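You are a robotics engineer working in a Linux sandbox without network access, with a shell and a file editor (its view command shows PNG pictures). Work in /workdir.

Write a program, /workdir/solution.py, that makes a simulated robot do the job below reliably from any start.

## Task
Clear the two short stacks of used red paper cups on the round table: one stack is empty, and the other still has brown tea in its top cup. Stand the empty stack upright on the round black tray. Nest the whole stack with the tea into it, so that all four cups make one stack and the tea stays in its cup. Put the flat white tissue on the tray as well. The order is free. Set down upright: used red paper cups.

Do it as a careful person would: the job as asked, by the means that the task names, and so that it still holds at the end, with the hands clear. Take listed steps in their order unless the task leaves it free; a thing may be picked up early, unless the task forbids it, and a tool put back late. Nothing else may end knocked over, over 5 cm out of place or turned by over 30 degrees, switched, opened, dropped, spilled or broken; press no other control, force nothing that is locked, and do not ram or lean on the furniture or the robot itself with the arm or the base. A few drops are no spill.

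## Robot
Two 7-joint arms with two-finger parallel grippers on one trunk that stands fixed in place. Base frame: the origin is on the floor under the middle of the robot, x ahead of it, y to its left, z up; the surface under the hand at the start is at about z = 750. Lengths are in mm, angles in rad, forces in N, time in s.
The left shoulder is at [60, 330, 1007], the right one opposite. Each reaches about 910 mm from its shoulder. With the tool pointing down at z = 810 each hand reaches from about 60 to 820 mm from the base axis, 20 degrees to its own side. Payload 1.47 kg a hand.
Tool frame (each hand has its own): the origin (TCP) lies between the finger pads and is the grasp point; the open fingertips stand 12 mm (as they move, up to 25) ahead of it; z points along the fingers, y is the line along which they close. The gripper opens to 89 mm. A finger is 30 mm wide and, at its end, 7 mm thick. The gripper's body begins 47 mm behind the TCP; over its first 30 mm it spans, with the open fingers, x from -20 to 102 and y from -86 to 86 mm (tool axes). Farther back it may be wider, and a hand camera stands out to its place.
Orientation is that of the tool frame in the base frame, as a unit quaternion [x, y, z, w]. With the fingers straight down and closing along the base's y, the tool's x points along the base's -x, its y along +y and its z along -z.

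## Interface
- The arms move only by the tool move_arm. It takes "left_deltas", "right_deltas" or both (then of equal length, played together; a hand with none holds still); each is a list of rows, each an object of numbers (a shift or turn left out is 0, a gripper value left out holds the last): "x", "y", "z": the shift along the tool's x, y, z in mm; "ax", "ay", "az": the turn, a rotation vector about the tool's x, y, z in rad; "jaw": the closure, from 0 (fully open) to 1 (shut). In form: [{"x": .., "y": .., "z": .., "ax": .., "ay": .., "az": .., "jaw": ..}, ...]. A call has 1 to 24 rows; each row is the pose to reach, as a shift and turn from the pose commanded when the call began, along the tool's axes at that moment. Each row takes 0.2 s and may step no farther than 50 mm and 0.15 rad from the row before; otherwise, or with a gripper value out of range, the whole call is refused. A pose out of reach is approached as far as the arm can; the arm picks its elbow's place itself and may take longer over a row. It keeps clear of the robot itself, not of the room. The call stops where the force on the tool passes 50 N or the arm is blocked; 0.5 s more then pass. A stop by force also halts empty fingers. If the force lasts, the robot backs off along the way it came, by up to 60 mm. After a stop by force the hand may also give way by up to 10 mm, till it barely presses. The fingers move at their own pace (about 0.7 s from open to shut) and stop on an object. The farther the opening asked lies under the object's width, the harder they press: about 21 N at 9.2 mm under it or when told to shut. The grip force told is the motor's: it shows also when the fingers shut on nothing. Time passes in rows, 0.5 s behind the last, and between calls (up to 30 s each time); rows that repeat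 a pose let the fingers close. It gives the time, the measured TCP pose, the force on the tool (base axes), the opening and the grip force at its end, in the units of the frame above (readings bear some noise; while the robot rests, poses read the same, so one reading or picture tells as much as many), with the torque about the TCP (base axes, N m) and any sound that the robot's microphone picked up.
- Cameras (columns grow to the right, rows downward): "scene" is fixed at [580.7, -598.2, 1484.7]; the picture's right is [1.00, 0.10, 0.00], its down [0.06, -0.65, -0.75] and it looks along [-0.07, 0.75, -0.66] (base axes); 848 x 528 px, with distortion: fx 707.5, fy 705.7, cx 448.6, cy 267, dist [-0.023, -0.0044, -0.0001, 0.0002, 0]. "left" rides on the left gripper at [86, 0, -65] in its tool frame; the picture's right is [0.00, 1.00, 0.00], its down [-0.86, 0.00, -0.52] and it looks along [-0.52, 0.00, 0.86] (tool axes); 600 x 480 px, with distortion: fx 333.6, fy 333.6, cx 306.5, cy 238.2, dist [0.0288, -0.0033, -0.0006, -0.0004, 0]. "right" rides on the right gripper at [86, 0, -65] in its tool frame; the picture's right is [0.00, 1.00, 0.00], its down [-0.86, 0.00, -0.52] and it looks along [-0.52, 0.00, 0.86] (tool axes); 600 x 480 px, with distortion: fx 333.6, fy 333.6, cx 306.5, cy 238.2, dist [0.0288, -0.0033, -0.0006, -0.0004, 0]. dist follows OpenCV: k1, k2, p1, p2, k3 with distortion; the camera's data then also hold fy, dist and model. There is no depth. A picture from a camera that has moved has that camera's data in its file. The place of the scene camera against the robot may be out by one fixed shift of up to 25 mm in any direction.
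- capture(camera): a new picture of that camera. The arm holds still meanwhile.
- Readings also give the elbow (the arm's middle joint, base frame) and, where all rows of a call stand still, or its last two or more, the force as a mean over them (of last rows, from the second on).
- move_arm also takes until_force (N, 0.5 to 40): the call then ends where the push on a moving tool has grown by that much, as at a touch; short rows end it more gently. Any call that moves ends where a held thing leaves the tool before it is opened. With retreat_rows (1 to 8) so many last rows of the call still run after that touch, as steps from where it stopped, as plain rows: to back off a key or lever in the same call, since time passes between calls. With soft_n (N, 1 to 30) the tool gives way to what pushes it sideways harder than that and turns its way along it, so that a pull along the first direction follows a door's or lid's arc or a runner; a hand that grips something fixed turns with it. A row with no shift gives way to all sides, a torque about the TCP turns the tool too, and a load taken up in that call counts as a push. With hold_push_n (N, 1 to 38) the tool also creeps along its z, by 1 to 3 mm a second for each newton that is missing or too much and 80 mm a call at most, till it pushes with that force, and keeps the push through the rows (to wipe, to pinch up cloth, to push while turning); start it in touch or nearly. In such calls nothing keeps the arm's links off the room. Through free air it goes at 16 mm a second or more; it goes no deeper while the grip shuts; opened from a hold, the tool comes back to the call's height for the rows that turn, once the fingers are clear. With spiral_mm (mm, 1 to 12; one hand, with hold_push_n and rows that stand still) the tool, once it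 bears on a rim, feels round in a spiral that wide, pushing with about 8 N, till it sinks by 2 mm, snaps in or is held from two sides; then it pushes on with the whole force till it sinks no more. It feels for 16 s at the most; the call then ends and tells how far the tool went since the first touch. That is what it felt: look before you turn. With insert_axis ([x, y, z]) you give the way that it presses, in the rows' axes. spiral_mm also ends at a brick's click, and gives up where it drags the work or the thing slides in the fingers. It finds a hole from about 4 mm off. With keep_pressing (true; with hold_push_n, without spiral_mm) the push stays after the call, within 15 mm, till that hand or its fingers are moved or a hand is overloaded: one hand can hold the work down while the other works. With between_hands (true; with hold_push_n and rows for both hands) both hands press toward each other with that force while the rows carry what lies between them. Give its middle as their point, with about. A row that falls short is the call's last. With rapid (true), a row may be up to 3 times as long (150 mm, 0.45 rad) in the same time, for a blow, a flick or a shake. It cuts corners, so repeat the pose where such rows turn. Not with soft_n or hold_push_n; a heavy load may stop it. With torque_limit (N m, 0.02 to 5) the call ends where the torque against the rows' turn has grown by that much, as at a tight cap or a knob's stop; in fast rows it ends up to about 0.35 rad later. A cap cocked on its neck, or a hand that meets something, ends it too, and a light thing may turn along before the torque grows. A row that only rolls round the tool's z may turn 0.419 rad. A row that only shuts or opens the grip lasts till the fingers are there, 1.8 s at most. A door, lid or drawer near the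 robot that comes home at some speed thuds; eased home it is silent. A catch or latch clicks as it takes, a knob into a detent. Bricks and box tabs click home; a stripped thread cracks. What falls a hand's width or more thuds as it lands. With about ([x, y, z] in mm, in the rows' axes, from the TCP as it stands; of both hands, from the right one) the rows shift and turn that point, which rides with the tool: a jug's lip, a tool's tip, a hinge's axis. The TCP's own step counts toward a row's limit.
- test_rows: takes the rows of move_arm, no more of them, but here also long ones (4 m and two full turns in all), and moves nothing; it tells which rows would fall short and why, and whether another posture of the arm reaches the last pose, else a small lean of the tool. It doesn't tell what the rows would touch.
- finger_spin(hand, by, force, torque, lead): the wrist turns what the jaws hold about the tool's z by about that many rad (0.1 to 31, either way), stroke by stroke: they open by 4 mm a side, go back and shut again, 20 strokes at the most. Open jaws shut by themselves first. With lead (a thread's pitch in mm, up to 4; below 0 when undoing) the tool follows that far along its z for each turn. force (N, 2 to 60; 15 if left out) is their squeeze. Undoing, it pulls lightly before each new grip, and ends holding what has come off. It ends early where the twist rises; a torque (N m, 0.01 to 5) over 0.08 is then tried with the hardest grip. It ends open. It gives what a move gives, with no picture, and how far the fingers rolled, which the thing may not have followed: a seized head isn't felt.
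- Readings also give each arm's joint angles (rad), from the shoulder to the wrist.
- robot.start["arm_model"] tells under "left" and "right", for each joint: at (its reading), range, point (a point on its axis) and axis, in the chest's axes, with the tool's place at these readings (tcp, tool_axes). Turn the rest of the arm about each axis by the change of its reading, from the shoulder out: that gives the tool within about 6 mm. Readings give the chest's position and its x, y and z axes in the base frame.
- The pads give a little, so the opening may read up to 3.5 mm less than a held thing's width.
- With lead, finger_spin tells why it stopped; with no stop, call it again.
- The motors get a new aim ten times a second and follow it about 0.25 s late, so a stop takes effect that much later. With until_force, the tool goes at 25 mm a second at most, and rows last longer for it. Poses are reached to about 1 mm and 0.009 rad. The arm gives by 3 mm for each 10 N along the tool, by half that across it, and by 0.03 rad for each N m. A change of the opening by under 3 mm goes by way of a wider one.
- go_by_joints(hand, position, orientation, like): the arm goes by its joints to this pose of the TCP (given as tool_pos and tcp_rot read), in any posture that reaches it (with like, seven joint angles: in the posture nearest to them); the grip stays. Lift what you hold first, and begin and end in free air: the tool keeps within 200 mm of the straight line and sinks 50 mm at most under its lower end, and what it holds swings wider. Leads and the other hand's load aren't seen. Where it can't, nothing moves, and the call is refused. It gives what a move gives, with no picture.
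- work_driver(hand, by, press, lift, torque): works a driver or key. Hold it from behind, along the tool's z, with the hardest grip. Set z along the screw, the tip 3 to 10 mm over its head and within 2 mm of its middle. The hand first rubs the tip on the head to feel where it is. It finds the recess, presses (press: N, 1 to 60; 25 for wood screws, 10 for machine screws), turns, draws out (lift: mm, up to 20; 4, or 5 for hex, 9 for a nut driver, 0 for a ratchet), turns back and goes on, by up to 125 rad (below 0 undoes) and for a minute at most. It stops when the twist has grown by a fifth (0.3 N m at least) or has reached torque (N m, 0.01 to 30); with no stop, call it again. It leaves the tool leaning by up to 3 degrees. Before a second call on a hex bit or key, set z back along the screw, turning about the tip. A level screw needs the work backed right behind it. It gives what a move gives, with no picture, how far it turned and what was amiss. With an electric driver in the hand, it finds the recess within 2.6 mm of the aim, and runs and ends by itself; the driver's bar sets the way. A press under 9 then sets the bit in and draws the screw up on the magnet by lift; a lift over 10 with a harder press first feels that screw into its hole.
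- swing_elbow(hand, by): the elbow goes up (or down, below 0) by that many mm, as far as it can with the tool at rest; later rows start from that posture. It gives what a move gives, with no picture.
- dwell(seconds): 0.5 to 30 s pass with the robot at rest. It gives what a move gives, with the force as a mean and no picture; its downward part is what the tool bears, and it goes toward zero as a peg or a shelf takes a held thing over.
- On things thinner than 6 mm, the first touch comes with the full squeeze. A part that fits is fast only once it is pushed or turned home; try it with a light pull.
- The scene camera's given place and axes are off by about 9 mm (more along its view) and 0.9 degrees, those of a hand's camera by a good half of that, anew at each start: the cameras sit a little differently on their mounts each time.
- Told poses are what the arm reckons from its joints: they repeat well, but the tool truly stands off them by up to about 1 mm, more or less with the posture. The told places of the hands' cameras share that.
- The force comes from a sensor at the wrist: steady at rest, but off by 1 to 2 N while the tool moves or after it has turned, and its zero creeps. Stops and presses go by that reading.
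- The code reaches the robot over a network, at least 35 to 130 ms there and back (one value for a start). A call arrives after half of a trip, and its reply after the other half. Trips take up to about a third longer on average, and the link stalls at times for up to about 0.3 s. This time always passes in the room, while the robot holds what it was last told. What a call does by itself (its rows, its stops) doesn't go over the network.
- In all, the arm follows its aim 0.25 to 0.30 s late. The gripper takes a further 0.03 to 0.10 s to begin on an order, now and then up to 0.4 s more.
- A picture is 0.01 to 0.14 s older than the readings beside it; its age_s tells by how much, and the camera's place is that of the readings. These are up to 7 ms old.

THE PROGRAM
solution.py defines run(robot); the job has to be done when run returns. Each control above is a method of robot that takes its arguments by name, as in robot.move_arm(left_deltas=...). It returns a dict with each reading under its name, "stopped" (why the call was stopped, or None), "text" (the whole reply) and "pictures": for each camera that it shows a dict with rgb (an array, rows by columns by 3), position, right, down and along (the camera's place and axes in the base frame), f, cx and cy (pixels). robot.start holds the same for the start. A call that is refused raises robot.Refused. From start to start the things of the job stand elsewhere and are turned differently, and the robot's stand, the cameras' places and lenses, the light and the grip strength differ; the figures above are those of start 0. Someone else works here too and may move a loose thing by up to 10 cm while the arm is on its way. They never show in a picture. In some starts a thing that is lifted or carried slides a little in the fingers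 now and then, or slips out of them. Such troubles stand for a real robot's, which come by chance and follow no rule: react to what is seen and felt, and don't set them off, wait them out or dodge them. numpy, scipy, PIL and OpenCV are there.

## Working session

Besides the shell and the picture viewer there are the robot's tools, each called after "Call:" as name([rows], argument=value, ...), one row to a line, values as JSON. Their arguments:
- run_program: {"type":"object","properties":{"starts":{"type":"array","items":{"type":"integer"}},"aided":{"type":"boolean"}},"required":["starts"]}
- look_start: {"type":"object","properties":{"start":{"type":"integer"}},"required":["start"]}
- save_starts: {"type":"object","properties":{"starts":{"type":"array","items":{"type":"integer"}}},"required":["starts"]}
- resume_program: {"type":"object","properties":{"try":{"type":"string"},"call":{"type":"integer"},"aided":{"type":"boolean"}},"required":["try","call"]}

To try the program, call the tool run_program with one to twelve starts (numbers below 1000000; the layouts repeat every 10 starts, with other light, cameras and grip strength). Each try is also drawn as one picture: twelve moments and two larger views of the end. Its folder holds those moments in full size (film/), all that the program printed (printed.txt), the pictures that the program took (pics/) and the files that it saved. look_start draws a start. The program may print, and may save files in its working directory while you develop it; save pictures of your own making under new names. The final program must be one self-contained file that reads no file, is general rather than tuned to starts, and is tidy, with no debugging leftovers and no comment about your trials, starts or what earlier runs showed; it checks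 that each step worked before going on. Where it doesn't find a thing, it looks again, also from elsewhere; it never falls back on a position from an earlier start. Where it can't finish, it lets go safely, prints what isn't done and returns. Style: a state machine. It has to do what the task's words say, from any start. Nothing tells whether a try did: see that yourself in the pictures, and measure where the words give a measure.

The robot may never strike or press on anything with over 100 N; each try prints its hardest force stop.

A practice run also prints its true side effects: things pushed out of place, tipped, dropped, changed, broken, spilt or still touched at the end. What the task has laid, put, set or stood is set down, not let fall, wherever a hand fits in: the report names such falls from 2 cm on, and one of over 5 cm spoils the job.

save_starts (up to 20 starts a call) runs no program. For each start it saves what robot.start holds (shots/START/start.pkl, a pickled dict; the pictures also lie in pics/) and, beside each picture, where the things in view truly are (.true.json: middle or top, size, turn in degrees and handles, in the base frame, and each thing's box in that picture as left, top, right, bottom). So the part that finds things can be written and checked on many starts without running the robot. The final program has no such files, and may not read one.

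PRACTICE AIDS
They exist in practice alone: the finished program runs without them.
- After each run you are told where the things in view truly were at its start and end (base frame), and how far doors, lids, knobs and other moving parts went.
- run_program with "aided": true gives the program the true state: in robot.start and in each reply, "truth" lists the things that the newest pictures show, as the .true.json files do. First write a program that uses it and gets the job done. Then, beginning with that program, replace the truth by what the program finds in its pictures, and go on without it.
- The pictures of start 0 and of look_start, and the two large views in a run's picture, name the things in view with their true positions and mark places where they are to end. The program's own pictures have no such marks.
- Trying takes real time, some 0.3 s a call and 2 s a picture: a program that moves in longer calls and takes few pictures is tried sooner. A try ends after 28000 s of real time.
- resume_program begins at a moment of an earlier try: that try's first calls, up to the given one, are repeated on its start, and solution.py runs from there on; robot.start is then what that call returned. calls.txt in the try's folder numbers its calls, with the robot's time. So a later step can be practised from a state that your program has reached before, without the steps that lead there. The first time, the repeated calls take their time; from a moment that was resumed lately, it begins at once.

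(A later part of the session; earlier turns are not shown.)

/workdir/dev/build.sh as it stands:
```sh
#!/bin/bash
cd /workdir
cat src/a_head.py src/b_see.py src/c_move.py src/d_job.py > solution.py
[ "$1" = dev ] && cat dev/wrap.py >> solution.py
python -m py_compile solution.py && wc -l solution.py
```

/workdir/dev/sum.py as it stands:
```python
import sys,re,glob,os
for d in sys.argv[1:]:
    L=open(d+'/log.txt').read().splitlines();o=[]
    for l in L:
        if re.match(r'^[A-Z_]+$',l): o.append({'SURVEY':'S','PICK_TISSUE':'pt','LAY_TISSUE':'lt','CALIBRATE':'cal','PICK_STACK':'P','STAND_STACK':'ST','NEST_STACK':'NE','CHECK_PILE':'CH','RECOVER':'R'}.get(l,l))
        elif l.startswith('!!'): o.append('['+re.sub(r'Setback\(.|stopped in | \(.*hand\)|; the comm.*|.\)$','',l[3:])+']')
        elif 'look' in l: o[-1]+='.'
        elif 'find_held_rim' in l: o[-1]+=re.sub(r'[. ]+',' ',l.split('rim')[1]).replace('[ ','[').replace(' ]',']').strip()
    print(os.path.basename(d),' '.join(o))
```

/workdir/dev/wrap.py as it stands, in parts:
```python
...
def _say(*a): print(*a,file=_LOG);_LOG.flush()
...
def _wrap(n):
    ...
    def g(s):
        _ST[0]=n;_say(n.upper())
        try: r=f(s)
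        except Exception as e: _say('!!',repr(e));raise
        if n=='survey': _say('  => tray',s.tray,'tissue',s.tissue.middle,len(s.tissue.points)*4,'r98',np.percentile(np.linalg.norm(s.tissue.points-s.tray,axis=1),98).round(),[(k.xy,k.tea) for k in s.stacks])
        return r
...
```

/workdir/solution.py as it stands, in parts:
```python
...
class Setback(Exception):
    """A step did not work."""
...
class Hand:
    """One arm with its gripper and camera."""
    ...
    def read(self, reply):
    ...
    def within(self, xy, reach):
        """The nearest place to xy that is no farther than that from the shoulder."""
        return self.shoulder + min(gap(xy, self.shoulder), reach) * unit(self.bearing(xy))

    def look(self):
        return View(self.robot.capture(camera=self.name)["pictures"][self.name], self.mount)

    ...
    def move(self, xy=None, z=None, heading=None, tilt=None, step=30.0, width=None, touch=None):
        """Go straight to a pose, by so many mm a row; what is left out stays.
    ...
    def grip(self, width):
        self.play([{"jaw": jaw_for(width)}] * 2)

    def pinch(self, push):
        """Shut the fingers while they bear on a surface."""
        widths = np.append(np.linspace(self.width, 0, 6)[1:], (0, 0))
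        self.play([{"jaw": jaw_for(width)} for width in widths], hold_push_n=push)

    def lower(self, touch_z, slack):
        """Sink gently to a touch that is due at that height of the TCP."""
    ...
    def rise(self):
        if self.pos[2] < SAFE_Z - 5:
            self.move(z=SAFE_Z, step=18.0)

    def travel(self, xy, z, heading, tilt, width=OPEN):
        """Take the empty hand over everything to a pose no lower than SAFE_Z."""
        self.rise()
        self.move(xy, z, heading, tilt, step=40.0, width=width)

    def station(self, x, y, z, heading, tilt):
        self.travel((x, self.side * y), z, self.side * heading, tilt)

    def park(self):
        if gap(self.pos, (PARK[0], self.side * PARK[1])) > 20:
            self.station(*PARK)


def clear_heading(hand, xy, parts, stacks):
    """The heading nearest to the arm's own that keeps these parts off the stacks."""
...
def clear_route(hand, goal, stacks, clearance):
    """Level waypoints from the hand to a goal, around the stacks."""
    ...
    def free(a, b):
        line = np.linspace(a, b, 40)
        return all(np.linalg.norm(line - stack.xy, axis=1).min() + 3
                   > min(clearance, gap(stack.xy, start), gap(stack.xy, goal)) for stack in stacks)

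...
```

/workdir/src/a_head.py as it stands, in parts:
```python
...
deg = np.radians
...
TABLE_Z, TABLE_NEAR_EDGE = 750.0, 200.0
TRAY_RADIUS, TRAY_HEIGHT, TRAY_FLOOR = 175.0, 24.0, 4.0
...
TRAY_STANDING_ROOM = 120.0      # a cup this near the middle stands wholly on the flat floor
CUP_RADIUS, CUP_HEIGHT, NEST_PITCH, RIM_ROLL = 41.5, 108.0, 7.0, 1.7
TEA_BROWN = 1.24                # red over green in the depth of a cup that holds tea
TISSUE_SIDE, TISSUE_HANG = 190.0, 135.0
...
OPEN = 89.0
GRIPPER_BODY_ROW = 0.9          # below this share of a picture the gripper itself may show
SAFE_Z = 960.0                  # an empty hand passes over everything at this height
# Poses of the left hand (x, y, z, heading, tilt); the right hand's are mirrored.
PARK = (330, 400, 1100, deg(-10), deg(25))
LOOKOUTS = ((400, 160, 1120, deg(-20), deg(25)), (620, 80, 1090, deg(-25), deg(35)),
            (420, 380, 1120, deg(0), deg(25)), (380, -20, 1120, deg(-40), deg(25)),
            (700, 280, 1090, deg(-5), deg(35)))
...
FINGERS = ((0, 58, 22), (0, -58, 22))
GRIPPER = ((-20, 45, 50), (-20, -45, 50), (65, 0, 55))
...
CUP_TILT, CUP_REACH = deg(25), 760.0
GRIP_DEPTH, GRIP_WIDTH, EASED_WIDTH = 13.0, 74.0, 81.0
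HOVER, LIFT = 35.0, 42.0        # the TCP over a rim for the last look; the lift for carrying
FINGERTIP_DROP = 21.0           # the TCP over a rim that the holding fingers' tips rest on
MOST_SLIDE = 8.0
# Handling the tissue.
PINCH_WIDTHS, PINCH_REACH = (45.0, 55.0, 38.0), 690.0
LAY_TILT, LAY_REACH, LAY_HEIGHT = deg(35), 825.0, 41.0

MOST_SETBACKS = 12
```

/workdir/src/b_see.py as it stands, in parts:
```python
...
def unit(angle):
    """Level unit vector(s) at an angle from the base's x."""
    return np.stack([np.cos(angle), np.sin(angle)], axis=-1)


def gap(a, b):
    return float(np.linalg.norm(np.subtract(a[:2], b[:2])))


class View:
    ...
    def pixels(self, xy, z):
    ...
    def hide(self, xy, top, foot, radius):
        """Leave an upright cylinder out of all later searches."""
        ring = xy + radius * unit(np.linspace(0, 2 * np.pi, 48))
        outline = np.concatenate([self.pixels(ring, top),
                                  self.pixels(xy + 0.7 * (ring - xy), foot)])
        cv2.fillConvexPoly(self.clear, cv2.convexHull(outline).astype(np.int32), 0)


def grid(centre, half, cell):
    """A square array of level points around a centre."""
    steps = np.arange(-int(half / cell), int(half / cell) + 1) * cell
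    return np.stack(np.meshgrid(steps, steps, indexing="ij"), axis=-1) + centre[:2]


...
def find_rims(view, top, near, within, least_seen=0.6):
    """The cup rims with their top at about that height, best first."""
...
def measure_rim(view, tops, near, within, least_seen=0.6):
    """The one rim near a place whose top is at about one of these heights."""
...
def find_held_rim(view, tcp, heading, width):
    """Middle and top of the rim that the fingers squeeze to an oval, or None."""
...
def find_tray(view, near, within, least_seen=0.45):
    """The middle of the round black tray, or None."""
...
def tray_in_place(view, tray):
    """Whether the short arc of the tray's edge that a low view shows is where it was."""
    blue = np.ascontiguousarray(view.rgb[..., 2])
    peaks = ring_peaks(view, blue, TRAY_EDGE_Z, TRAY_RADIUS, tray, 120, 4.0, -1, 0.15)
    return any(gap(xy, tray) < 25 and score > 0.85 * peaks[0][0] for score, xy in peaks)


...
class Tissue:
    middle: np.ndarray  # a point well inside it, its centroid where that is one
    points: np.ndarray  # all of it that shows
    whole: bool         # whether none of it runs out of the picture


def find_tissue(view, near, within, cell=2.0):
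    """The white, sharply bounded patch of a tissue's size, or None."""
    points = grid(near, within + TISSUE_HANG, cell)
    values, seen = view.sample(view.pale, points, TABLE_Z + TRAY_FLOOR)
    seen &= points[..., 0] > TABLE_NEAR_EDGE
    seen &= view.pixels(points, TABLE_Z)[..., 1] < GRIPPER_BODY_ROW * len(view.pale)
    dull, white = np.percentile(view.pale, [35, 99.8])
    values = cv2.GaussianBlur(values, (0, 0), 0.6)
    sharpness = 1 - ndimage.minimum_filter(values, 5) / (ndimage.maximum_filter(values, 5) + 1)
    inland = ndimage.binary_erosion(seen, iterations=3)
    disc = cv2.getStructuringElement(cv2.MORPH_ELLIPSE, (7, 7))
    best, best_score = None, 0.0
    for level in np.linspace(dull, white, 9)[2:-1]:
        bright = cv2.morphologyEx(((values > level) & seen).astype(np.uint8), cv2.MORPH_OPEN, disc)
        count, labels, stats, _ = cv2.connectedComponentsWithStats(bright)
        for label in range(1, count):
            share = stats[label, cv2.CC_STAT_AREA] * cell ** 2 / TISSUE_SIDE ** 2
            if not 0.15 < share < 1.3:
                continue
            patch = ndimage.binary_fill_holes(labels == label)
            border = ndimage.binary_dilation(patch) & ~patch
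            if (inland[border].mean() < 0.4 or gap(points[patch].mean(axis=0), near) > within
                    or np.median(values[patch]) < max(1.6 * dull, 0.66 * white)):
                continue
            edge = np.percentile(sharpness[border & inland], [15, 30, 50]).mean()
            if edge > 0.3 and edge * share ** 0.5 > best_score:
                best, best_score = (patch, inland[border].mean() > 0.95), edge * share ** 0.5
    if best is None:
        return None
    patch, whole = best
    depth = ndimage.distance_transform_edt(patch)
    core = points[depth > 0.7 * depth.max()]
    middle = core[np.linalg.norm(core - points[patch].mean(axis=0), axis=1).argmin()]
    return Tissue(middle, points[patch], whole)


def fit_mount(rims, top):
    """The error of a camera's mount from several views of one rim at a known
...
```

```bash
cd /workdir; python - <<'E'
s=open('src/b_see.py').read()
s=s.replace('''    middle: np.ndarray  # a point well inside it, its centroid where that is one
    points: np.ndarray  # all of it that shows
    whole: bool         # whether none of it runs out of the picture
''','''    points: np.ndarray  # all of it that shows
    depth: np.ndarray   # how far each point lies inside its outline
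    whole: bool         # whether none of it runs out of the picture

    @property
    def middle(self):
        return self.points.mean(axis=0)
''')
s=s.replace('''def find_tissue(view, near, within, cell=2.0):
    """The white, sharply bounded patch of a tissue's size, or None."""
''','''def find_tissue(view, near, within, least_share=0.15):
    """The white, sharply bounded patch that covers at least that share of a
    spread tissue, or None."""
    cell = 2.0
''')
s=s.replace("if not 0.15 < share < 1.3:","if not least_share < share < 1.35:")
s=s.replace('''    depth = ndimage.distance_transform_edt(patch)
    core = points[depth > 0.7 * depth.max()]
    middle = core[np.linalg.norm(core - points[patch].mean(axis=0), axis=1).argmin()]
    return Tissue(middle, points[patch], whole)
''','''    return Tissue(points[patch], ndimage.distance_transform_edt(patch)[patch] * cell, whole)
''')
open('src/b_see.py','w').write(s)

h=open('src/a_head.py').read()
h=h.replace('''GRIPPER_BODY_ROW = 0.9          # below this share of a picture the gripper itself may show
''','''FINGER_ROW, BODY_ROW = 0.58, 0.9    # how far down a picture the fingers and the gripper's body begin
''')
h=h.replace('''PINCH_WIDTHS, PINCH_REACH = (45.0, 55.0, 38.0), 690.0
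LAY_TILT, LAY_REACH, LAY_HEIGHT = deg(35), 825.0, 41.0

MOST_SETBACKS = 12''','''PINCH_WIDTHS, PINCH_PUSH, THICKEST_PINCH = (45.0, 55.0, 38.0), 3.5, 12.0
SHED_WIDTHS = (40.0, 12.0, 25.0)
LAY_TILT, LAY_REACH, LAY_HEIGHT = deg(35), 825.0, 41.0

MOST_TISSUE_TRIES, MOST_REGRIPS, MOST_BLIND_SURVEYS, MOST_SETBACKS = 7, 3, 2, 20''')
h=h.replace('''# Poses of the left hand''','''UPRIGHT_REACH = 690.0           # farther from the shoulder the fingers have to lean
# Poses of the left hand''')
open('src/a_head.py','w').write(h)
s=open('src/b_see.py').read().replace('GRIPPER_BODY_ROW','BODY_ROW');open('src/b_see.py','w').write(s)
E
cat > src/d_job.py <<'E'


# ----------------------------------------------------------------- the job

class State(Enum):
    SURVEY = auto()
    PICK_TISSUE = auto()
    CARRY_TISSUE = auto()
    LAY_TISSUE = auto()
    CALIBRATE = auto()
    PICK_STACK = auto()
    STAND_STACK = auto()
    NEST_STACK = auto()
    CHECK_PILE = auto()
    RECOVER = auto()
    END = auto()


@dataclass(eq=False)
class Stack:
    xy: np.ndarray
    tea: bool
    slant: float        # how far from the side it was seen
    cups: int = 2

    @property
    def height(self):
        return CUP_HEIGHT + (self.cups - 1) * NEST_PITCH


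class Job:
    """One method per state; each gives the next state or raises a Setback."""

    def __init__(self, robot):
        self.robot = robot
        self.hands = [Hand(robot, "left"), Hand(robot, "right")]
        self.hand = self.hands[0]
        self.tray, self.tissue, self.stacks = None, None, []
        self.load = None        # the stack to move next
        self.base = None        # the empty stack that stands on the tray
        self.held = None        # "tissue" or "stack"
        self.trail = []         # the poses that the held thing came by
        self.nested = False     # whether the tea was last left in the other stack
        self.counted = False    # whether that pile was then seen to be four cups high
        self.tissue_tries = self.regrips = self.blind_surveys = self.setbacks = 0

    def run(self):
        state = State.SURVEY
        while state is not State.END and self.setbacks < 2 * MOST_SETBACKS:
            try:
                state = getattr(self, state.name.lower())()
            except (Setback, self.robot.Refused) as why:
                print(f"{state.name}: {why}")
                self.setbacks += 1
                state = State.RECOVER
        for hand in self.hands:
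            if hand is not self.hand or not self.holding():
                try:
                    hand.park()
                except (Setback, self.robot.Refused) as why:
                    print(f"Parking: {why}")
        steps = {"the tissue is not seen on the tray": self.tissue_laid(),
                 "no stack is seen standing on the tray": any(self.on_tray(s.xy) for s in self.stacks),
                 "the four cups are not seen as one stack with the tea on top": self.counted}
        missing = [step for step, done in steps.items() if not done]
        print("Not done: " + "; ".join(missing) + "." if missing else "Done.")

    # What is known.

    def on_tray(self, xy, room=TRAY_STANDING_ROOM):
        return self.tray is not None and gap(xy, self.tray) < room

    def floor(self, xy):
        return TABLE_Z + (TRAY_FLOOR if self.on_tray(xy, TRAY_RADIUS) else 0)

    def top(self, stack):
        return self.floor(stack.xy) + stack.height

    def tissue_laid(self):
        if self.tray is None or self.tissue is None:
            return False
        return np.percentile(np.linalg.norm(self.tissue.points - self.tray, axis=1), 97) < TRAY_RADIUS

    def without_stacks(self, view):
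        for stack in self.stacks:
            view.hide(stack.xy, self.top(stack) + NEST_PITCH, TABLE_Z, CUP_RADIUS + 8)
        return view

    def note(self, view):
        """Add what a picture from high up shows to what is known."""
        for rim in find_rims(view, TABLE_Z + CUP_HEIGHT + 2 * NEST_PITCH, view.eye, 330):
            if rim.xy[0] > TABLE_NEAR_EDGE:
                seen = Stack(rim.xy, rim.brown > TEA_BROWN, gap(rim.xy, view.eye))
                same = [stack for stack in self.stacks if gap(stack.xy, seen.xy) < 60]
                self.stacks = [stack for stack in self.stacks if stack not in same]
                self.stacks.append(min(same + [seen], key=lambda stack: stack.slant))
        tray = find_tray(self.without_stacks(view), view.eye, 330)
        if tray is not None:
            self.tray = tray
            tissue = find_tissue(view, tray, TRAY_RADIUS - 25, 0.08)
            self.tissue = tissue or self.tissue
        if not self.tissue_laid():
            tissue = find_tissue(view, view.eye, 330)
            if tissue and tissue.whole and (not self.tissue or len(tissue.points) > len(self.tissue.points)):
                self.tissue = tissue

    def confirm_neighbours(self, view):
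        """Every other stack that lies in plain view is still in its place."""
        rows, columns = view.pale.shape
        for stack in self.stacks:
            top = self.top(stack)
            ring = view.pixels(stack.xy + CUP_RADIUS * unit(np.linspace(0, 2 * np.pi, 40)), top)
            if (stack is not self.load and np.all((ring > 0) & (ring < (columns, FINGER_ROW * rows)))
                    and measure_rim(view, top + NEST_PITCH * np.arange(-1, 2), stack.xy, 24, 0.45) is None):
                raise Setback("a stack is no longer where it was seen")

    # Choices.

    def use(self, hand):
        for other in self.hands:
            if other is not hand:
                other.park()
        self.hand = hand
        return hand

    def hand_for(self, source, goal, goal_reach):
        """The hand that reaches both places; of two that do, one with a
        calibrated camera, else the one with fewer stacks on its side."""
        def cost(hand):
            beyond = (max(0, gap(hand.shoulder, source) - UPRIGHT_REACH)
                      + max(0, gap(hand.shoulder, goal) - goal_reach))
            in_way = sum(hand.side * (stack.xy[1] - source[1]) > 20 for stack in self.stacks)
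            return beyond, not hand.calibrated, in_way
        return min(self.hands, key=cost)

    def cup_hand(self):
        if self.base is not None:
            return self.hand_for(self.load.xy, self.base.xy, CUP_REACH)
        return self.hand_for(self.load.xy, self.tray, CUP_REACH + 80)

    def pinch_spot(self, tissue):
        """A point deep inside the tissue, off the tray's wall and the stacks."""
        def away(xy):
            return np.linalg.norm(tissue.points - xy, axis=1)

        off_wall = np.abs(away(self.tray) - (TRAY_RADIUS - 12))
        merit = np.minimum(tissue.depth, 25) - 0.1 * away(tissue.middle) - 3 * np.maximum(0, 42 - off_wall)
        for stack in self.stacks:
            merit -= np.maximum(0, 150 - away(stack.xy))
        return tissue.points[merit.argmax()]

    def tissue_spot(self):
        """Where the tissue goes: on the tray, away from where the cups go."""
        cups = next((stack.xy for stack in self.stacks if self.on_tray(stack.xy)), None)
        away, offset = (self.tray - self.cup_hand().shoulder, 30) if cups is None else (self.tray - cups, 70)
        return self.tray + offset * away / max(np.linalg.norm(away), 1)

    def standing_spot(self):
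        """Where the stack goes: on the tray's floor, off the tissue, near the arm."""
        def merit(xy):
            room = np.linalg.norm(self.tissue.points - xy, axis=1).min() if self.tissue else 50
            edge, reach = max(0, gap(xy, self.tray) - 80), gap(xy, self.hand.shoulder)
            return min(room, 50) - 0.2 * edge - 0.1 * reach - 5 * max(0, reach - CUP_REACH)

        spots = grid(self.tray, TRAY_STANDING_ROOM, 5).reshape(-1, 2)
        return max((xy for xy in spots if self.on_tray(xy, TRAY_STANDING_ROOM - 15)), key=merit)

    # Handling.

    def carry(self, xy=None, z=None, heading=None, tilt=None, step=20.0):
        """Move with a held thing, and keep the way back."""
        hand = self.hand
        self.trail.append((hand.pos[:2], hand.pos[2], hand.heading, hand.tilt))
        hand.move(xy, z, heading, tilt, step)

    def carry_around(self, goal, heading, tilt, stacks, clearance):
        hand, z = self.hand, self.hand.pos[2]
        for xy in clear_route(hand, goal, stacks, clearance):
            share = gap(hand.pos, xy) / max(gap(hand.pos, xy) + gap(xy, goal), 1e-6)
            self.carry(xy, z, hand.heading + share * (heading - hand.heading),
                       hand.tilt + share * (tilt - hand.tilt))

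    def holding(self):
        if self.held == "tissue":
            return self.hand.width > 0.3
        return self.held == "stack" and self.hand.squeeze > 1.0 and self.hand.width > GRIP_WIDTH - 6

    def check_hold(self):
        """A picture with the held stack left out, and its top rim from the TCP."""
        hand = self.hand
        view = hand.look()
        rim = find_held_rim(view, hand.pos, hand.heading, hand.width) if self.holding() else None
        if rim is None:
            raise Setback("the stack is not in the fingers")
        view.hide(rim[:2], rim[2], rim[2] - CUP_HEIGHT, CUP_RADIUS + 4)
        return view, rim - hand.pos

    def let_go(self, shed_width=SHED_WIDTHS[0]):
        """Open by degrees, so that the thing settles, and draw the fingers out."""
        hand = self.hand
        if self.held == "stack":
            hand.grip(EASED_WIDTH)
            hand.grip(OPEN)
        elif self.held == "tissue":
            hand.grip(shed_width)
            back = hand.pos - 45 * hand.axes[:, 2]
            hand.move(back, back[2], step=10.0)
        self.held, self.trail = None, []
        hand.rise()

    # The states.

    def survey(self):
        """Look from one place after another till all is found; choose the next step."""
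        former_tray = self.tray
        self.tray, self.tissue, self.stacks = None, None, []
        for hand in sorted(self.hands, key=lambda hand: hand is not self.hand):
            self.use(hand)
            for count, lookout in enumerate(LOOKOUTS):
                if count == 1 and former_tray is not None:
                    bearing = hand.bearing(former_tray)
                    hand.travel(hand.within(former_tray - 60 * unit(bearing), 740), 1080, bearing, deg(35))
                else:
                    hand.station(*lookout)
                self.note(hand.look())
                if count > 0 and self.cups_found() and self.tissue is not None:
                    return self.next_step()
        self.blind_surveys += 1
        if self.cups_found():
            return self.next_step()
        raise Setback("the tray and the stacks are not all to be seen")

    def cups_found(self):
        teas = [stack for stack in self.stacks if stack.tea]
        return (self.tray is not None and len(teas) == 1
                and (len(self.stacks) > 1 or self.nested or self.on_tray(teas[0].xy)))

    def next_step(self):
        tea = next(stack for stack in self.stacks if stack.tea)
        empties = [stack for stack in self.stacks if stack is not tea]
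        self.nested = not empties
        tea.cups = 4 if self.nested else 2
        self.base = next((stack for stack in empties if self.on_tray(stack.xy)), None)
        self.load = next((stack for stack in empties if stack is not self.base), tea)
        if self.tissue and not self.tissue_laid() and self.tissue_tries < MOST_TISSUE_TRIES:
            return State.PICK_TISSUE
        if self.nested and self.on_tray(tea.xy):
            return State.CHECK_PILE
        return State.PICK_STACK if self.use(self.cup_hand()).calibrated else State.CALIBRATE

    def pick_tissue(self):
        """Pinch the tissue up, after two closer looks."""
        width = PINCH_WIDTHS[self.tissue_tries % len(PINCH_WIDTHS)]
        self.tissue_tries += 1
        spot = self.pinch_spot(self.tissue)
        hand = self.use(self.hand_for(spot, self.tray, LAY_REACH + 50))
        heading = clear_heading(hand, spot, GRIPPER, self.stacks)
        tilt = np.interp(gap(spot, hand.shoulder), (UPRIGHT_REACH, LAY_REACH), (0, LAY_TILT))
        hand.travel(spot - 30 * unit(heading), SAFE_Z + 20, heading, max(tilt, deg(20)), width)
        for z in (TABLE_Z + 105, TABLE_Z + 65):
            tissue = find_tissue(self.without_stacks(hand.look()), self.tissue.middle, 45, 0.08)
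            if tissue is None:
                raise Setback("the tissue is no longer where it was seen")
            if tissue.whole and gap(self.pinch_spot(tissue), spot) < 25:
                spot = self.pinch_spot(tissue)
            hand.move(spot, z, heading, tilt, touch=None if z > TABLE_Z + 100 else 5.0)
        hand.lower(self.floor(spot) + 26, 14)
        self.held = "tissue"
        hand.pinch(PINCH_PUSH)
        if hand.width > THICKEST_PINCH:
            raise Setback("the fingers closed on something thicker than a tissue")
        hand.move(z=self.floor(spot) + LAY_HEIGHT, step=10.0)
        self.carry(z=TABLE_Z + TRAY_HEIGHT + TISSUE_HANG + 11, step=15.0)
        if not self.holding():
            raise Setback("the tissue is not in the fingers")
        return State.CARRY_TISSUE

    def carry_tissue(self):
        hand = self.hand
        for _ in range(3):
            spot = self.tissue_spot()
            heading = clear_heading(hand, spot, GRIPPER, self.stacks)
            aim = hand.within(spot - 12 * unit(heading), LAY_REACH)
            self.carry_around(aim, heading, LAY_TILT, self.stacks, TISSUE_HANG + 25)
            if not self.holding():
                raise Setback("the tissue is not in the fingers")
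            former, tray = self.tray, find_tray(self.without_stacks(hand.look()), self.tray, 130, 0.3)
            if tray is None:
                break
            self.tray = tray
            if gap(former, tray) < 15:
                return State.LAY_TISSUE
        raise Setback("the tray is no longer where it was seen")

    def lay_tissue(self):
        """Lower the tissue, let go, and see from farther back that it stayed behind."""
        hand = self.hand
        aim = hand.pos[:2]
        for width in SHED_WIDTHS:
            hand.move(aim, TABLE_Z + TRAY_FLOOR + LAY_HEIGHT, step=12.0)
            self.held = "tissue"
            self.let_go(width)
            hand.move(aim - 130 * unit(hand.heading), SAFE_Z)
            if find_tissue(self.without_stacks(hand.look()), aim + 30 * unit(hand.heading), 100, 0.08):
                return State.SURVEY
            hand.move(aim, SAFE_Z)
        raise Setback("the tissue is not where it was laid")

    def calibrate(self):
        """Learn how the hand's camera sits from several views of the next stack's rim."""
        hand, stack = self.hand, self.load
        top, rims = self.top(stack), []
        hand.rise()
        for height, turn in ((220, 30), (120, -55), (60, -55), (60, 15)):
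            hand.move(stack.xy, top + height, hand.bearing(stack.xy) + hand.side * deg(turn), CUP_TILT)
            rim = measure_rim(hand.look(), top + np.arange(-24, 25, 6), stack.xy, 36)
            if rim is None:
                raise Setback("a stack is no longer where it was seen")
            rims.append(rim)
        mount, worst = fit_mount(rims, top)
        if worst > 1.5 or np.linalg.norm(mount[:3]) > 28:
            raise Setback("the views of the stack disagree")
        hand.mount, hand.calibrated = mount, True
        return State.PICK_STACK

    def pick_stack(self):
        """Centre over the stack by sight, grip its rims from outside and lift it."""
        hand, stack = self.hand, self.load
        heading = clear_heading(hand, stack.xy, FINGERS, [s for s in self.stacks if s is not stack])
        hand.travel(stack.xy, SAFE_Z + 30, heading, CUP_TILT)
        for count in range(4):
            view = hand.look()
            self.confirm_neighbours(view)
            rim = measure_rim(view, self.top(stack) + NEST_PITCH * np.arange(-1, 2), stack.xy, 24)
            if rim is None or (rim.brown > TEA_BROWN) != stack.tea:
                raise Setback("a stack is no longer where it was seen")
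            stack.xy, top = rim.free[:2], rim.free[2]
            if count > 0 and gap(hand.pos, stack.xy) < 2.5:
                break
            hand.move(stack.xy, top + HOVER, heading, CUP_TILT, step=20.0)
        stack.cups += round((top - self.top(stack)) / NEST_PITCH)
        grip_z = self.top(stack) - GRIP_DEPTH
        if hand.move(stack.xy, grip_z, heading, CUP_TILT, step=8.0, touch=3.0):
            raise Setback("a finger met the stack on its way down")
        self.held = "stack"
        hand.grip(GRIP_WIDTH)
        if not self.holding():
            raise Setback("the fingers did not close on the stack")
        hand.move(stack.xy, grip_z + LIFT, step=11.0)
        slide = GRIP_DEPTH - self.check_hold()[1][2]
        if slide > MOST_SLIDE and self.regrips < MOST_REGRIPS:
            self.regrips += 1
            raise Setback(f"the stack slid by {slide:.0f} mm in the fingers")
        return State.STAND_STACK if self.base is None else State.NEST_STACK

    def stand_stack(self):
        hand, spot = self.hand, self.standing_spot()
        others = [stack for stack in self.stacks if stack is not self.load]
        self.carry_around(spot, hand.bearing(spot), CUP_TILT, others, 2 * CUP_RADIUS + 15)
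        view, held = self.check_hold()
        if not tray_in_place(view, self.tray):
            raise Setback("the tray is no longer where it was seen")
        hand.lower(TABLE_Z + TRAY_FLOOR + self.load.height - held[2], 9)
        self.let_go()
        return State.SURVEY

    def nest_stack(self):
        """Sight the standing stack past the held one, then lower into it till the
        fingertips meet its rim."""
        hand, base = self.hand, self.base
        heading = hand.bearing(base.xy)
        z = self.top(base) + self.load.height + 14
        self.carry(z=z, step=15.0)
        self.carry(base.xy - 90 * unit(heading), z, heading, CUP_TILT)
        view, held = self.check_hold()
        rim = measure_rim(view, self.top(base) + NEST_PITCH * np.arange(-1, 2), base.xy, 20, 0.45)
        if rim is None or rim.brown > TEA_BROWN:
            raise Setback("the empty stack is no longer where it was seen")
        aim, top = rim.free[:2] - held[:2], rim.free[2]
        z = top + self.load.height - held[2] + 22
        self.carry(aim, z, heading, CUP_TILT, step=15.0)
        self.carry(aim, z, heading, CUP_TILT)
        hand.lower(top + FINGERTIP_DROP, 9)
        self.let_go()
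        self.nested = self.load.tea
        return State.SURVEY

    def check_pile(self):
        """Count the cups of the one stack by its height."""
        pile = self.load
        hand = self.use(min(self.hands, key=lambda hand: (not hand.calibrated, hand is not self.hand)))
        hand.travel(hand.within(pile.xy, CUP_REACH), SAFE_Z + 20, hand.bearing(pile.xy), CUP_TILT)
        rim = measure_rim(hand.look(), self.top(pile) + NEST_PITCH * np.arange(-2, 3), pile.xy, 24)
        self.counted = (rim is not None and rim.brown > TEA_BROWN
                        and abs(rim.free[2] - self.top(pile)) < 0.6 * NEST_PITCH)
        if not self.counted:
            self.blind_surveys += 1
            raise Setback("the stack on the tray is not four nested cups with the tea on top")
        return State.END

    def recover(self):
        """Take a held thing back the way it came, set it down and start over."""
        hand = self.hand
        if self.held == "tissue" or self.holding():
            while self.trail:
                hand.move(*self.trail.pop(), step=15.0)
        if self.held == "stack" and self.holding():
            for _ in range(2):
                hand.move(z=TABLE_Z + CUP_HEIGHT - GRIP_DEPTH - 5, step=2.5, touch=2.0)
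        self.let_go()
        if self.setbacks >= MOST_SETBACKS or self.blind_surveys > MOST_BLIND_SURVEYS:
            return State.END
        return State.SURVEY


def run(robot):
    Job(robot).run()
E
python - <<'E'
w=open('/workdir/dev/wrap.py').read()
w=w.replace("if n=='survey': _say(","if n=='survey' and s.tissue: _say(")
open('/workdir/dev/wrap.py','w').write(w)
p=open('/workdir/dev/sum.py').read().replace("'LAY_TISSUE':'lt'","'LAY_TISSUE':'lt','CARRY_TISSUE':'ct'")
open('/workdir/dev/sum.py','w').write(p)
b=open('/workdir/dev/build.sh').read().replace('python -m','[ -n "$2" ] && cat dev/$2 >> solution.py\npython -m')
open('/workdir/dev/build.sh','w').write(b)
E
cat > dev/x1.py <<'E'
# ---- drills: falsify what the program believes, as if the thing had been moved after it was seen
_run=run
def run(robot):
    key=int(round(abs(robot.start['pictures']['scene']['position'][0])*10))
    rng=np.random.default_rng(key)
    def shift(): return rng.uniform(35,100)*unit(rng.uniform(0,6.28))
    done=set()
    def before(name,tag,act,when=lambda s:True):
        f=getattr(Job,name)
        def g(s):
            if tag not in done and when(s):
                done.add(tag);d=shift();_say('DRILL');_say('  drill',tag,d);act(s,d)
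            return f(s)
        setattr(Job,name,g)
    def tis(s,d): s.tissue.points=s.tissue.points+d
    def tray(s,d): s.tray=s.tray+d
    def tray2(s,d): s.tray=s.tray+d;s.tissue.points=s.tissue.points+d
    def load(s,d): s.load.xy=s.load.xy+d
    def base(s,d): s.base.xy=s.base.xy+d
    before('pick_tissue','tissue',tis)
    before('carry_tissue','tray1',tray)
    before('calibrate','cal',load)
    before('stand_stack','tray2',tray2)
    before('pick_stack','tea',load,lambda s:s.load.tea)
    before('nest_stack','base',base)
    _run(robot)
E
dev/build.sh dev x1.py
```

```text
994 solution.py
```

Call:
run_program(starts=[40,41,43,44,48], aided=true)

```text
start 40: the program ran to its end; ended at 238 s after 140 calls; force stops 0; side effects: none; picture: runs/012_start40/film.png
truly, at the start (base frame, mm): used paper cup middle [420.0, -46.0, 804.0], turned 15.0 degrees; round tray middle [753.0, 113.0, 762.0], turned -6.0 degrees; used paper cup middle [413.0, 52.0, 804.0], turned 120.0 degrees; cup a top [420.0, -46.0, 764.0], turned -90.0 degrees; used tissue middle [365.0, 246.0, 750.0], its own corners [[270.0, 341.0, 750.0], [270.0, 151.0, 750.0], [460.0, 151.0, 750.0], [460.0, 341.0, 750.0]], 100% lying open; lipstick-stained paper cup middle [420.0, -46.0, 811.0], turned -90.0 degrees; paper cup of cold tea middle [413.0, 52.0, 811.0], turned -90.0 degrees
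truly, at the end (base frame, mm): used paper cup middle [682.0, 76.0, 808.0], turned -39.0 degrees; round tray middle [753.0, 113.0, 762.0], turned -6.0 degrees; used paper cup middle [682.0, 76.0, 822.0], turned 105.0 degrees; cup a top [682.0, 76.0, 768.0], turned -144.0 degrees; used tissue middle [819.0, 135.0, 772.0], its own corners [[718.0, 177.0, 754.0], [821.0, 139.0, 760.0], [880.0, 137.0, 755.0], [890.0, 160.0, 772.0]], 31% lying open
CALIBRATE: a stack is no longer where it was seen
STAND_STACK: the tray is no longer where it was seen
PICK_STACK: a stack is no longer where it was seen
NEST_STACK: the empty stack is no longer where it was seen
Done.

start 41: the program ran to its end; ended at 244 s after 145 calls; force stops 0; side effects: none; picture: runs/012_start41/film.png
truly, at the start (base frame, mm): used paper cup middle [470.0, -46.0, 804.0], turned 15.0 degrees; round tray middle [776.0, -9.0, 762.0], turned 14.0 degrees; used paper cup middle [463.0, 52.0, 804.0], turned 120.0 degrees; cup a top [470.0, -46.0, 764.0], turned -90.0 degrees; used tissue middle [415.0, 246.0, 750.0], its own corners [[320.0, 341.0, 750.0], [320.0, 151.0, 750.0], [510.0, 151.0, 750.0], [510.0, 341.0, 750.0]], 100% lying open; lipstick-stained paper cup middle [470.0, -46.0, 811.0], turned -90.0 degrees; paper cup of cold tea middle [463.0, 52.0, 811.0], turned -90.0 degrees
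truly, at the end (base frame, mm): used paper cup middle [684.0, -30.0, 808.0], turned -42.0 degrees; round tray middle [776.0, -9.0, 762.0], turned 14.0 degrees; used paper cup middle [684.0, -30.0, 822.0], turned 105.0 degrees; cup a top [684.0, -30.0, 768.0], turned -147.0 degrees; used tissue middle [806.0, -16.0, 767.0], its own corners [[732.0, 28.0, 761.0], [796.0, -54.0, 767.0], [882.0, 9.0, 754.0], [867.0, -65.0, 754.0]], 33% lying open
PICK_TISSUE: the tissue is no longer where it was seen
CALIBRATE: a stack is no longer where it was seen
STAND_STACK: the tray is no longer where it was seen
PICK_STACK: a stack is no longer where it was seen
NEST_STACK: the empty stack is no longer where it was seen
Done.

start 43: the program ran to its end; ended at 251 s after 147 calls; force stops 0; side effects: none; picture: runs/012_start43/film.png
truly, at the start (base frame, mm): used paper cup middle [420.0, -46.0, 804.0], turned 15.0 degrees; round tray middle [712.0, -4.0, 762.0], turned -113.0 degrees; used paper cup middle [413.0, 52.0, 804.0], turned 120.0 degrees; used tissue middle [365.0, 246.0, 750.0], its own corners [[270.0, 341.0, 750.0], [270.0, 151.0, 750.0], [460.0, 151.0, 750.0], [460.0, 341.0, 750.0]], 100% lying open; lipstick-stained paper cup middle [420.0, -46.0, 811.0], turned -90.0 degrees; paper cup of cold tea middle [413.0, 52.0, 811.0], turned -90.0 degrees
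truly, at the end (base frame, mm): used paper cup middle [644.0, -46.0, 808.0], turned -46.0 degrees; round tray middle [712.0, -4.0, 762.0], turned -113.0 degrees; used paper cup middle [644.0, -46.0, 822.0], turned 95.0 degrees; cup a top [644.0, -46.0, 768.0], turned -151.0 degrees; used tissue middle [752.0, 17.0, 769.0], its own corners [[695.0, 48.0, 755.0], [703.0, -55.0, 754.0], [819.0, 49.0, 754.0], [809.0, -14.0, 762.0]], 39% lying open
PICK_TISSUE: the tissue is no longer where it was seen
PICK_STACK: a stack is no longer where it was seen
STAND_STACK: the tray is no longer where it was seen
PICK_STACK: a stack is no longer where it was seen
NEST_STACK: the empty stack is no longer where it was seen
Done.

start 44: the program ran to its end; ended at 241 s after 144 calls; force stops 0; side effects: none; picture: runs/012_start44/film.png
truly, at the start (base frame, mm): used paper cup middle [420.0, -46.0, 804.0], turned 15.0 degrees; round tray middle [683.0, 32.0, 762.0], turned -175.0 degrees; used paper cup middle [413.0, 52.0, 804.0], turned 120.0 degrees; cup a top [420.0, -46.0, 764.0], turned -90.0 degrees; used tissue middle [365.0, 246.0, 750.0], its own corners [[270.0, 341.0, 750.0], [270.0, 151.0, 750.0], [460.0, 151.0, 750.0], [460.0, 341.0, 750.0]], 100% lying open; lipstick-stained paper cup middle [420.0, -46.0, 811.0], turned -90.0 degrees; paper cup of cold tea middle [413.0, 52.0, 811.0], turned -90.0 degrees
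truly, at the end (base frame, mm): used paper cup middle [616.0, -8.0, 808.0], turned -42.0 degrees; round tray middle [683.0, 32.0, 762.0], turned -175.0 degrees; used paper cup middle [616.0, -9.0, 822.0], turned 103.0 degrees; cup a top [616.0, -8.0, 768.0], turned -148.0 degrees; used tissue middle [725.0, 46.0, 765.0], its own corners [[640.0, 127.0, 754.0], [724.0, 11.0, 759.0], [781.0, -56.0, 773.0], [815.0, 65.0, 754.0]], 46% lying open
PICK_TISSUE: the tissue is no longer where it was seen
CALIBRATE: a stack is no longer where it was seen
STAND_STACK: the tray is no longer where it was seen
PICK_STACK: a stack is no longer where it was seen
NEST_STACK: the empty stack is no longer where it was seen
Done.

start 48: the program ran to its end; ended at 229 s after 137 calls; force stops 0; side effects: none; picture: runs/012_start48/film.png
truly, at the start (base frame, mm): used paper cup middle [470.0, 4.0, 804.0], turned 15.0 degrees; round tray middle [762.0, -100.0, 762.0], turned -165.0 degrees; used paper cup middle [463.0, 102.0, 804.0], turned 120.0 degrees; used tissue middle [415.0, 296.0, 750.0], its own corners [[320.0, 391.0, 750.0], [320.0, 201.0, 750.0], [510.0, 201.0, 750.0], [510.0, 391.0, 750.0]], 100% lying open; lipstick-stained paper cup middle [470.0, 4.0, 811.0], turned -90.0 degrees; paper cup of cold tea middle [463.0, 102.0, 811.0], turned -90.0 degrees
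truly, at the end (base frame, mm): used paper cup middle [723.0, -22.0, 808.0], turned -48.0 degrees; round tray middle [762.0, -100.0, 762.0], turned -165.0 degrees; used paper cup middle [724.0, -22.0, 822.0], turned 99.0 degrees; cup a top [724.0, -22.0, 768.0], turned -153.0 degrees; used tissue middle [761.0, -101.0, 767.0], its own corners [[789.0, -75.0, 755.0], [746.0, -111.0, 754.0], [844.0, -120.0, 766.0], [837.0, -72.0, 761.0]], 33% lying open
PICK_STACK: a stack leaves the hand no room
STAND_STACK: the tray is no longer where it was seen
PICK_STACK: a stack is no longer where it was seen
NEST_STACK: the empty stack is no longer where it was seen
Done.
```

```bash
cd /workdir; python dev/sum.py runs/012*; for d in runs/012*; do grep -h ' drill' $d/log.txt | tr -d '\n'; echo; done
```

```text
012_start40 S.. DRILL pt.. DRILL ct.. lt. S.. DRILL cal. [a stack is no longer where it was seen] R S.. cal.... P...[0 2 11] DRILL ST.[1 0 11] [the tray is no longer where it was seen] R S.. P...[0 1 11] ST.[1 1 11] S.. DRILL P. [a stack is no longer where it was seen] R S.. P...[1 1 11] DRILL NE.[2 1 11] [the empty stack is no longer where it was seen] R S.. P...[1 1 11] NE.[2 1 11] S.. CH.
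012_start41 S.. DRILL pt. [the tissue is no longer where it was seen] R S.. pt.. DRILL ct.. lt. S.. DRILL cal. [a stack is no longer where it was seen] R S.. cal.... P...[1 2 11] DRILL ST.[2 1 12] [the tray is no longer where it was seen] R S.. P...[1 1 12] ST.[1 0 12] S.. DRILL P. [a stack is no longer where it was seen] R S.. P...[1 1 11] DRILL NE.[2 1 11] [the empty stack is no longer where it was seen] R S.. P...[2 1 13] NE.[2 1 13] S.. CH.
012_start43 S.. DRILL pt. [the tissue is no longer where it was seen] R S.. pt.. DRILL ct.. lt. S.. DRILL cal.... P. [a stack is no longer where it was seen] R S.. P...[0 1 11] DRILL ST.[1 1 11] [the tray is no longer where it was seen] R S.. P...[0 0 8] ST.[1 1 9] S.. DRILL P. [a stack is no longer where it was seen] R S.. P...[0 0 6] DRILL NE.[1 1 6] [the empty stack is no longer where it was seen] R S.. P...[1 1 6] NE.[1 1 6] S.. CH.
012_start44 S.. DRILL pt. [the tissue is no longer where it was seen] R S.. pt.. DRILL ct.. lt. S.. DRILL cal. [a stack is no longer where it was seen] R S.. cal.... P...[0 1 10] DRILL ST.[0 1 11] [the tray is no longer where it was seen] R S.. P...[0 1 10] ST.[0 1 11] S.. DRILL P. [a stack is no longer where it was seen] R S.. P...[0 1 11] DRILL NE.[1 1 12] [the empty stack is no longer where it was seen] R S.. P...[0 0 12] NE.[0 1 12] S.. CH.
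012_start48 S.. DRILL pt.. DRILL ct.. lt. S.. DRILL cal.... P [a stack leaves the hand no room] R S.. P...[1 1 11] DRILL ST.[2 1 12] [the tray is no longer where it was seen] R S.. P...[0 1 11] ST.[2 1 12] S.. DRILL P. [a stack is no longer where it was seen] R S.. P...[0 0 11] DRILL NE.[0 0 11] [the empty stack is no longer where it was seen] R S.. P...[2 1 11] NE.[1 0 12] S.. CH.
  drill tissue [-24.2  27.7]  drill tray1 [77.5  8.5]  drill cal [59.2 74.3]  drill tray2 [-51.7 -73.9]  drill tea [ 29.2 -31.2]  drill base [69.  56.4]
  drill tissue [-64.3  -6.8]  drill tray1 [ 38.4 -30.9]  drill cal [ 58.7 -14.6]  drill tray2 [-12.7  50. ]  drill tea [-42.5  75.5]  drill base [15.8 45.6]
  drill tissue [-31.9  33.8]  drill tray1 [-0.3 48.7]  drill cal [52.9 10.2]  drill tray2 [-31.9  77.9]  drill tea [-54.   81.4]  drill base [ 75.5 -15.5]
  drill tissue [56.5 -8.1]  drill tray1 [31.7 47.8]  drill cal [-92.6 -17.5]  drill tray2 [ 69.9 -53.8]  drill tea [ 16.6 -55.4]  drill base [ 26.1 -57.3]
  drill tissue [ 43.7 -14.3]  drill tray1 [ 54.7 -21.5]  drill cal [-15.   86.3]  drill tray2 [-41.7  81.2]  drill tea [-32.   33.9]  drill base [ 31.6 -32.1]
```

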